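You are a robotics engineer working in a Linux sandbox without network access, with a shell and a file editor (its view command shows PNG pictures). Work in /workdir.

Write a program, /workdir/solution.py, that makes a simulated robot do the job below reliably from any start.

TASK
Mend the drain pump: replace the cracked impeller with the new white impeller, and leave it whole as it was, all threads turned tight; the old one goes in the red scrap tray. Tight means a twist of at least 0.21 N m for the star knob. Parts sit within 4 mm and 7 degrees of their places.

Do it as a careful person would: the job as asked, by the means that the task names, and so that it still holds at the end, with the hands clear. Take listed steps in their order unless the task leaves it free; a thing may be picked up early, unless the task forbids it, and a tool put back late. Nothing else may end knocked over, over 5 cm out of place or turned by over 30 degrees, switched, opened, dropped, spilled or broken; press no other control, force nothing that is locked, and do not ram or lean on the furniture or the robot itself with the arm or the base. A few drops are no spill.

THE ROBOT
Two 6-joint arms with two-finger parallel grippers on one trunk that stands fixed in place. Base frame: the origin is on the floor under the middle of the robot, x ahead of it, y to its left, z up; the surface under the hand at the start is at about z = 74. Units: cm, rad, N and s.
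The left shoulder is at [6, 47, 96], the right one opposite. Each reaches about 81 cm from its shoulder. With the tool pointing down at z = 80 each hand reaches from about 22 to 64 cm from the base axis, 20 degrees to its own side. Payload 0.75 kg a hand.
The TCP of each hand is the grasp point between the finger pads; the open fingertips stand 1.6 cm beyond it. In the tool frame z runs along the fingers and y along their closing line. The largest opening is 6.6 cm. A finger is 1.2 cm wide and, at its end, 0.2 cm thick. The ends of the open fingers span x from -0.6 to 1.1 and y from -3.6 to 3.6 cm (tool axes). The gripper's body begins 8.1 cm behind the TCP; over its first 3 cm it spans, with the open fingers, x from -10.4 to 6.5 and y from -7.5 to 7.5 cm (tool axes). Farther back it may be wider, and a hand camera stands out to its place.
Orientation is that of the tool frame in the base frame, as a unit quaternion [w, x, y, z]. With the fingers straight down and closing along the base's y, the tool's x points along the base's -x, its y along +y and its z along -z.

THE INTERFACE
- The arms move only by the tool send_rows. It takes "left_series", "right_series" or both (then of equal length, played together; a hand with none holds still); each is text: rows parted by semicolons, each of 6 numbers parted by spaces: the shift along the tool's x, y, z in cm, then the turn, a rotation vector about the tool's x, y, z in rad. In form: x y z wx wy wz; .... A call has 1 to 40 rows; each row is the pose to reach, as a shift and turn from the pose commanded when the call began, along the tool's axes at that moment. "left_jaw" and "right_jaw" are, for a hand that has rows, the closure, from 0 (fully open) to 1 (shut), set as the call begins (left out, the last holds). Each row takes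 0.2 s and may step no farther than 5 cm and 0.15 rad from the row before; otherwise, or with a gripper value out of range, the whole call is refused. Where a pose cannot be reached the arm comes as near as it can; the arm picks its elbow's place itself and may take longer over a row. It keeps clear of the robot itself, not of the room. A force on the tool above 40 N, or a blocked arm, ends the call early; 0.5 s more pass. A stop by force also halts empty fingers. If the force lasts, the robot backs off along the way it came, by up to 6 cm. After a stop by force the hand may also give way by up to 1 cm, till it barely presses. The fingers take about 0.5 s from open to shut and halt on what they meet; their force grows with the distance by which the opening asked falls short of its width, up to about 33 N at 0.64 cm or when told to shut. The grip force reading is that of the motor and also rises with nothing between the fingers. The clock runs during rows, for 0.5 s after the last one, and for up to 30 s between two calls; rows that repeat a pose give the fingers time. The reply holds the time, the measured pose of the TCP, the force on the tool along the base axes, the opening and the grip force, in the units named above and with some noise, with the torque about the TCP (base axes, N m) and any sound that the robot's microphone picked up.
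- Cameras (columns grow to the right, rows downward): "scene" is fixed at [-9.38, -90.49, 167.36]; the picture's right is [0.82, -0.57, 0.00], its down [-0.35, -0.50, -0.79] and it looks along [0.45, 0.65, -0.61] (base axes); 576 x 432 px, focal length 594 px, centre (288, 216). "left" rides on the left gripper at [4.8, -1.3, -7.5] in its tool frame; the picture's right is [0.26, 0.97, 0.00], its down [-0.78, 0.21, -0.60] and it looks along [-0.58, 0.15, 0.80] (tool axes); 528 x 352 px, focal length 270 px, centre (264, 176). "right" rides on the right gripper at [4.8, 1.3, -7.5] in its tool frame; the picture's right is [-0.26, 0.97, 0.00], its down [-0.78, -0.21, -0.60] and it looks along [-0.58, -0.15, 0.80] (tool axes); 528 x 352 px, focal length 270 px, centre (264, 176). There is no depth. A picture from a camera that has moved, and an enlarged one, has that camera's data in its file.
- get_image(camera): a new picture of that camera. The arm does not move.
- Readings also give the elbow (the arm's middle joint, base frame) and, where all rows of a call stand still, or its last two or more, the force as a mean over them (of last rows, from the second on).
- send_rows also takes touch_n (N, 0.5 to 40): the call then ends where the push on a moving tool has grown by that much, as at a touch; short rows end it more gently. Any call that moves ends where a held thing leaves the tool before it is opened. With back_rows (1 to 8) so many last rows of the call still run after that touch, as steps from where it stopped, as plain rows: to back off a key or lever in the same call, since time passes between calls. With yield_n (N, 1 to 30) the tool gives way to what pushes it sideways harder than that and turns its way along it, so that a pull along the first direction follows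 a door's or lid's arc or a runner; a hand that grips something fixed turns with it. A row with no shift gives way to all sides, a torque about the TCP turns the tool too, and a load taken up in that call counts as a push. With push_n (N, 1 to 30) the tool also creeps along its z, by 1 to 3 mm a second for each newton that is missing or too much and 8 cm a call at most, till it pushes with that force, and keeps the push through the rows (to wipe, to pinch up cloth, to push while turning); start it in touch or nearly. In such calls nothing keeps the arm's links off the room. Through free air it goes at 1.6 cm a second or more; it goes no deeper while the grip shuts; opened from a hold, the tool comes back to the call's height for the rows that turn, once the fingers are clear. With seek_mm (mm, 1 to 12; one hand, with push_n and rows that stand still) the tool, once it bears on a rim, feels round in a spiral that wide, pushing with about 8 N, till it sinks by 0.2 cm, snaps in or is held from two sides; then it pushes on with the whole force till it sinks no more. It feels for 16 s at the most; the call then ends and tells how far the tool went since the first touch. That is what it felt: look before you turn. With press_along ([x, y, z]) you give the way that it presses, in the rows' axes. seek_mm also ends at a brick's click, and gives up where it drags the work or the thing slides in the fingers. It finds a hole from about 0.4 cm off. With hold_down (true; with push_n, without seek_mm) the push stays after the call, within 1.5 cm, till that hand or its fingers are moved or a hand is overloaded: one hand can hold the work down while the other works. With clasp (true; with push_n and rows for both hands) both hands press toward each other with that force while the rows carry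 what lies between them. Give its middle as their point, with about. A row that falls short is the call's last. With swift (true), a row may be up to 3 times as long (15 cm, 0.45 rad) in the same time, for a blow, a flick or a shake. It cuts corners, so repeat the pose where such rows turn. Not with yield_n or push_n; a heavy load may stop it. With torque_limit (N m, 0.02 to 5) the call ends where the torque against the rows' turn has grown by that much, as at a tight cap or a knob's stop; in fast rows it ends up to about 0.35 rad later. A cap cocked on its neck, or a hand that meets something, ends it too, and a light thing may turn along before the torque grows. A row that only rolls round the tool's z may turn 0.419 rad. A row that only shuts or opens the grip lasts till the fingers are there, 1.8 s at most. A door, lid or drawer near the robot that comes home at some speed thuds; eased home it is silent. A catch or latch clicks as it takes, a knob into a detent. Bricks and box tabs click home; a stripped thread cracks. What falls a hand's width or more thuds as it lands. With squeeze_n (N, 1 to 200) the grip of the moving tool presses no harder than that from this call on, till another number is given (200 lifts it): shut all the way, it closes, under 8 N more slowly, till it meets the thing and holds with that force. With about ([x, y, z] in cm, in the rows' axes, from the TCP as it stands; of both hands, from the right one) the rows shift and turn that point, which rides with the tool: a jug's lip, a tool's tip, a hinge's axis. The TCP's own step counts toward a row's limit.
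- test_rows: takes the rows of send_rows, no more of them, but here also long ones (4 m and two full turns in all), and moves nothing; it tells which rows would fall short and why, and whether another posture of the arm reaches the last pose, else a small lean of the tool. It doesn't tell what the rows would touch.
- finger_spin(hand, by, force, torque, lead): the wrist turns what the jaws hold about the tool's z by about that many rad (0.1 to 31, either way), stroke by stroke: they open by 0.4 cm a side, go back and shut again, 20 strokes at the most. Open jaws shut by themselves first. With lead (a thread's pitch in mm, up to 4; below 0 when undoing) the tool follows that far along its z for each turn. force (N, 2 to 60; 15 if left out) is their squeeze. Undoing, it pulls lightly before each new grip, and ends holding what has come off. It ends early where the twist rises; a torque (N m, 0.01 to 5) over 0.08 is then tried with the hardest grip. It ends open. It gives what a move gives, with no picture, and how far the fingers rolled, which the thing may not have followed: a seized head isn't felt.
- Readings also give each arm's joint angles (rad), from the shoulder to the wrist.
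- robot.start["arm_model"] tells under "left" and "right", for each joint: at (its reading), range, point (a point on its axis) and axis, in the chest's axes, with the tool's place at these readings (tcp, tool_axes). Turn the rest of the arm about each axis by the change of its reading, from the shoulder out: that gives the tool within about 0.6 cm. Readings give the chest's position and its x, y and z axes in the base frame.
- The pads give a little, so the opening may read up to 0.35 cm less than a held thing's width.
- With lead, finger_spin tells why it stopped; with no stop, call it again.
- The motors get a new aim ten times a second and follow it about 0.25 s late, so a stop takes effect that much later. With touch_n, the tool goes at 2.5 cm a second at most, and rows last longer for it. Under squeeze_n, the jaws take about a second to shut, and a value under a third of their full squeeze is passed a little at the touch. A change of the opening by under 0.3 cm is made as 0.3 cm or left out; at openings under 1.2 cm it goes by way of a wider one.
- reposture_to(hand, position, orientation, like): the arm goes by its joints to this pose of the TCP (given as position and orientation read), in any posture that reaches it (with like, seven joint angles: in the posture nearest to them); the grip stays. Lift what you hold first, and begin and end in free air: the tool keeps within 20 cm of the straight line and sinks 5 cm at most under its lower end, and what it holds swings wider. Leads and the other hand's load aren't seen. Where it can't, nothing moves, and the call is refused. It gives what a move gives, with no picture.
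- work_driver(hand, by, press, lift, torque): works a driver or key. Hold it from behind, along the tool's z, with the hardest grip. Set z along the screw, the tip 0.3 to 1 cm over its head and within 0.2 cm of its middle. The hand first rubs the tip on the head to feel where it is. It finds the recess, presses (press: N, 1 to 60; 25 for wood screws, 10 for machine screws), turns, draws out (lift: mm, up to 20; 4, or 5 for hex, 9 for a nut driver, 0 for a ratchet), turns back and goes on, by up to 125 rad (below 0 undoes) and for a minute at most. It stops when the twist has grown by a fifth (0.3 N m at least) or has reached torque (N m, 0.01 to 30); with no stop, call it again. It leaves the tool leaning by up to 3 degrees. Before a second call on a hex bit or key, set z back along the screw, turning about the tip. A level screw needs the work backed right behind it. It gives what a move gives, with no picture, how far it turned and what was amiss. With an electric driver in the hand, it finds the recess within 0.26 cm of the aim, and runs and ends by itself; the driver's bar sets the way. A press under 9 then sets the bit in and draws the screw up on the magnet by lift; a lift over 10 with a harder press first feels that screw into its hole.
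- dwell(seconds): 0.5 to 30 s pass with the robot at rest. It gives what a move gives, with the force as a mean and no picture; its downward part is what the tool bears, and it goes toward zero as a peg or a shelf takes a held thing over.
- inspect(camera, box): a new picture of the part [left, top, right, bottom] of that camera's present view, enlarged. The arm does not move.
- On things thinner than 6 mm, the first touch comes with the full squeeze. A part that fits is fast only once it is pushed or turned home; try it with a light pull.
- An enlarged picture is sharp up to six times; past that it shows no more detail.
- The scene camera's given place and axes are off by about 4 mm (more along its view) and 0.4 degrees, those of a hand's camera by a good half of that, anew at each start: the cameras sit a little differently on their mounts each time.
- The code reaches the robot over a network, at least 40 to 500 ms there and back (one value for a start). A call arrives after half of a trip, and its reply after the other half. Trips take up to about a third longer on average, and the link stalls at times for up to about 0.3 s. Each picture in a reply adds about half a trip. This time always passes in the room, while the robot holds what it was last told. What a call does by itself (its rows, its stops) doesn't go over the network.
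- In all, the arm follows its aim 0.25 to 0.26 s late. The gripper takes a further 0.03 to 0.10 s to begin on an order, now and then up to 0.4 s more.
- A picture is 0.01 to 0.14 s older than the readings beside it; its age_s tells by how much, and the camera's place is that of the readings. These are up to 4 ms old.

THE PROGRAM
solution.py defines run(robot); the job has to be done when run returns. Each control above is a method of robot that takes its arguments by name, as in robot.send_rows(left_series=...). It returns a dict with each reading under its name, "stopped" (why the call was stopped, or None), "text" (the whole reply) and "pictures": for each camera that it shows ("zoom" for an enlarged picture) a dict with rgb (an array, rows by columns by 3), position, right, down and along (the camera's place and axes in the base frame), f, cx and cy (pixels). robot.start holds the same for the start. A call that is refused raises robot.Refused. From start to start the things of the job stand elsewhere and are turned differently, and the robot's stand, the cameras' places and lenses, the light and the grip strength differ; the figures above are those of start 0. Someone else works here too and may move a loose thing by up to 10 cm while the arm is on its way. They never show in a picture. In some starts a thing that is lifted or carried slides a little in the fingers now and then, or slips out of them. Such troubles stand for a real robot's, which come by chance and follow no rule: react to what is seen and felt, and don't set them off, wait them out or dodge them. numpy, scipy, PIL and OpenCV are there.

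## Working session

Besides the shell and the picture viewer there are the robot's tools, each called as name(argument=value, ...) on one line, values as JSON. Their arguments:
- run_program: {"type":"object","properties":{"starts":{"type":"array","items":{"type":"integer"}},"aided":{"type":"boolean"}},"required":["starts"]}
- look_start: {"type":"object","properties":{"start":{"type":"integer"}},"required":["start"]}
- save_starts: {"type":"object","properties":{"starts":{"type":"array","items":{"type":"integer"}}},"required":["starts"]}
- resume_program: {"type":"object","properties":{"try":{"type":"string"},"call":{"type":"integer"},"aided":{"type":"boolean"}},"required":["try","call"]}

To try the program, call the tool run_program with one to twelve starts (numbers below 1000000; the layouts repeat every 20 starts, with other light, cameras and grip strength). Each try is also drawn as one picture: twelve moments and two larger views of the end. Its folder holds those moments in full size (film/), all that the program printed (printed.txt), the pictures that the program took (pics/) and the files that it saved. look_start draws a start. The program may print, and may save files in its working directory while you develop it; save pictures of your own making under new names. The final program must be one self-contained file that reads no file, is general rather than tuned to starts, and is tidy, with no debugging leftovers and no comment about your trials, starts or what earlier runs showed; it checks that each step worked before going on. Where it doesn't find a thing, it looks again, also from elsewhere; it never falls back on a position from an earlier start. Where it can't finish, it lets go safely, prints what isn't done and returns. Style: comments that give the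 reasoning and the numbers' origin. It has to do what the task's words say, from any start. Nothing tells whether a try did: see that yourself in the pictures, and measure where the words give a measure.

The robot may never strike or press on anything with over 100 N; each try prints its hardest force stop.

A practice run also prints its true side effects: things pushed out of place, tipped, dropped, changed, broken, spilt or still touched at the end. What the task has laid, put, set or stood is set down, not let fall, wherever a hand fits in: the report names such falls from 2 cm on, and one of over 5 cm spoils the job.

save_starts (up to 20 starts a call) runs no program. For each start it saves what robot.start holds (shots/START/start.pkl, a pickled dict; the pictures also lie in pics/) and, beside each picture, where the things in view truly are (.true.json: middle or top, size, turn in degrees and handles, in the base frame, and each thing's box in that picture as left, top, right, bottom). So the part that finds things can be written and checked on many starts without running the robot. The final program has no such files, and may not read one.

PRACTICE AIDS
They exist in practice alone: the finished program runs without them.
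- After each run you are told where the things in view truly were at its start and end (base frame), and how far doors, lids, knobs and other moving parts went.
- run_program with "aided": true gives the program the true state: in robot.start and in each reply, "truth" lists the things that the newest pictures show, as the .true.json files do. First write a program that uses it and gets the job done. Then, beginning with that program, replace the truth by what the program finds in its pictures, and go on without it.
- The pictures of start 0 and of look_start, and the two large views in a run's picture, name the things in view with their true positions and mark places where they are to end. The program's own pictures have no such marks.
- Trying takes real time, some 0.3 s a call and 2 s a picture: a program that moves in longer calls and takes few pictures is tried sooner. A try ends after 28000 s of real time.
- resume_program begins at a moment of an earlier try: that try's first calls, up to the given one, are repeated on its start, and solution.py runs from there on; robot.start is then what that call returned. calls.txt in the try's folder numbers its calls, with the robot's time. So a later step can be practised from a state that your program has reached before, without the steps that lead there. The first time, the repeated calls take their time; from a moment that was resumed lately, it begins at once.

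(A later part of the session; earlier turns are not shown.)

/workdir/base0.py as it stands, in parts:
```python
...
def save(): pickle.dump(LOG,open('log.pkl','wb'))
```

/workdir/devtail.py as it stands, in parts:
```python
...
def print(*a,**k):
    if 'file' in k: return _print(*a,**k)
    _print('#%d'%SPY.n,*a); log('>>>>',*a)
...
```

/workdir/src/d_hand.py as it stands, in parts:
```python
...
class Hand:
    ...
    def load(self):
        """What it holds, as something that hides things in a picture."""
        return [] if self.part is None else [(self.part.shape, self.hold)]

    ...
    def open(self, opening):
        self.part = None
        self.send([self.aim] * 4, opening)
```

View /workdir/m0.png

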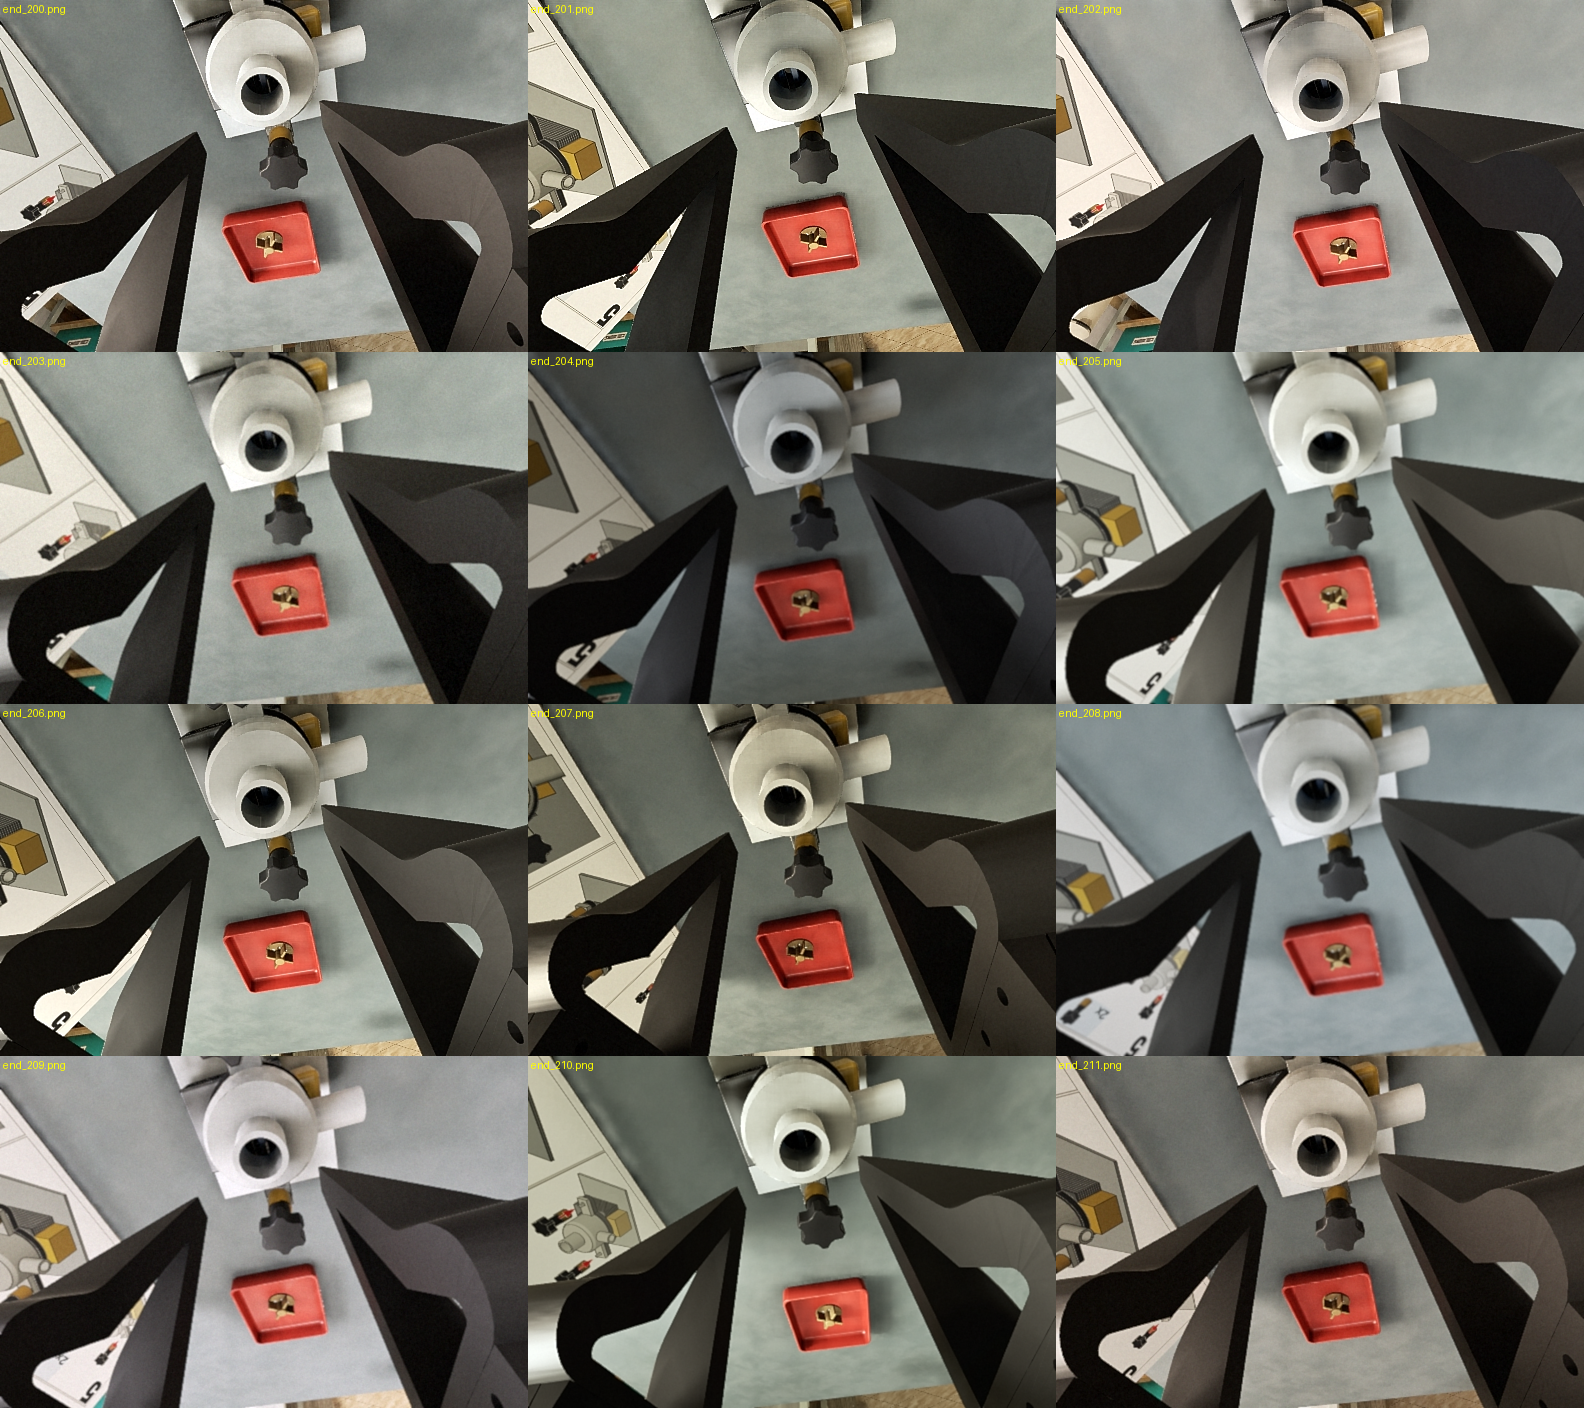

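```bash
cd /workdir; cat > chk.py <<'E'
import glob,json,sys,numpy as np
from PIL import Image,ImageDraw
runs=sorted(glob.glob('runs/%s_start*'%sys.argv[1])); rows=[]
for d in runs:
    fs=sorted(glob.glob(d+'/pics/*.png'),key=lambda f:int(f.split('/')[-1].split('_')[0]))
    last_left=max(i for i,f in enumerate(fs) if 'left' in f)
    groups=[];prev=False
    for f in fs[last_left+1:]:
        if 'right' not in f: continue
        j=json.load(open(f[:-3]+'json')); A=np.array([j['right'],j['down'],j['along']]).T
        M=np.array([[-0.26,0.97,0],[-0.78,-0.21,-0.6],[-0.58,-0.15,0.8]]).T
        tcp=np.array(j['position'])-A@M.T@np.array([4.8,1.3,-7.5])
        near=np.hypot(tcp[0]-35,tcp[1]+15)<9.5 and tcp[2]<93
        if near and not prev: groups.append([])
        if near: groups[-1].append(f)
        prev=near
    print(d,[len(g) for g in groups])
    rows.append((d,groups))
w,h=264,200; n=max(len(g) for _,g in rows)+1
for part,sel in enumerate((rows[:6],rows[6:])):
    W=Image.new('RGB',(w*n,h*len(sel)))
    for r,(d,groups) in enumerate(sel):
        picks=[g[-1] for g in groups[:-1]]+[groups[-1][0],groups[-1][-3]]
        for c,f in enumerate(picks):
            im=Image.open(f).convert('RGB').crop((80,0,448,279)).resize((w,h),Image.LANCZOS)
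            ImageDraw.Draw(im).text((2,2),d[-3:]+' '+f.split('/')[-1][:-10],fill=(255,255,0)); W.paste(im,(c*w,r*h))
    W.save('m%d.png'%part)
E
python3 chk.py 070
```

```text
runs/070_start200 [11, 5, 6, 15, 20]
runs/070_start201 [9, 5, 6, 1, 16, 18]
runs/070_start202 [9, 5, 7, 16, 18]
runs/070_start203 [7, 5, 7, 16, 17]
runs/070_start204 [7, 5, 6, 15, 18]
runs/070_start205 [7, 5, 7, 16, 17]
runs/070_start206 [7, 7, 6, 15, 18]
runs/070_start207 [7, 6, 8, 15, 17]
runs/070_start208 [7, 5, 6, 15, 17]
runs/070_start209 [1, 7, 6, 7, 15, 18]
runs/070_start210 [7, 5, 1, 6, 15, 17]
runs/070_start211 [8, 5, 6, 15, 17]
```

View /workdir/m0.png

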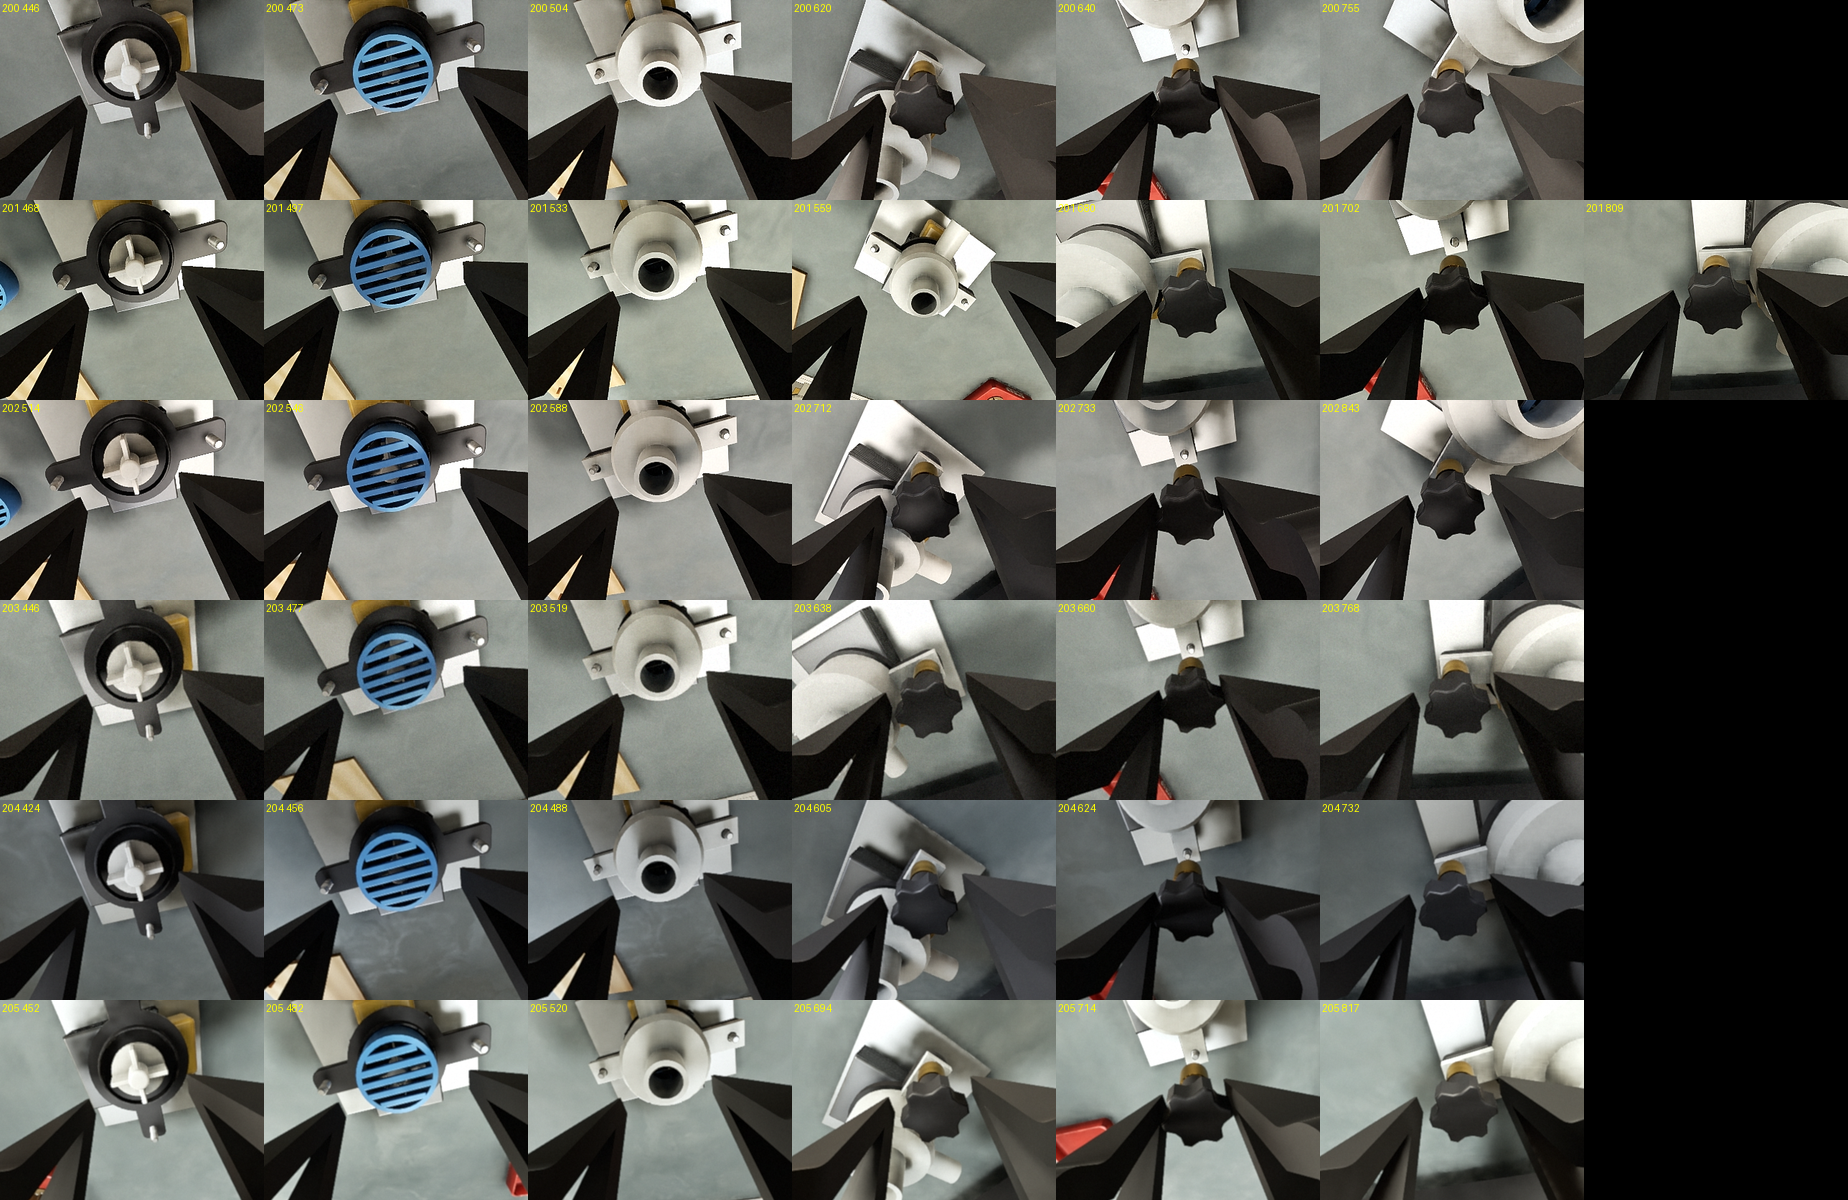

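View /workdir/m1.png

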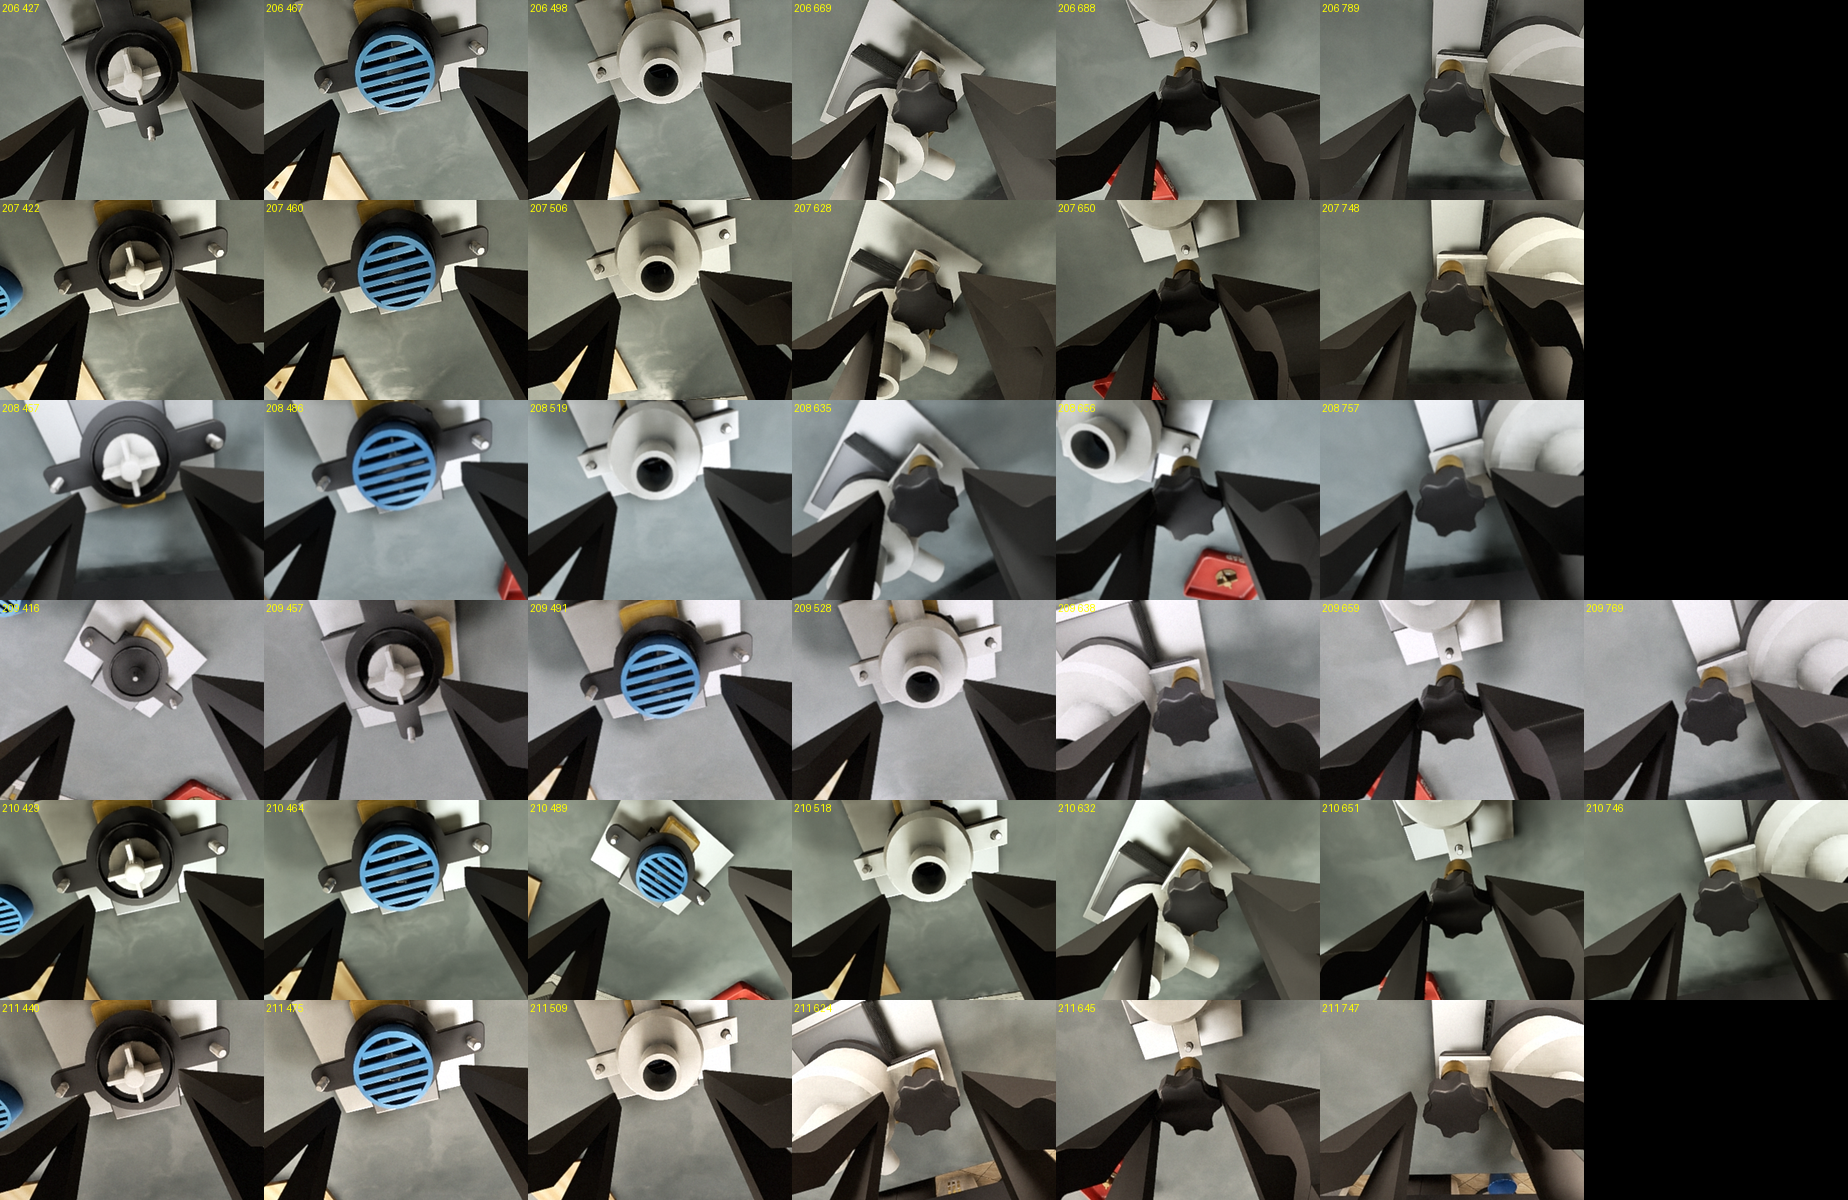

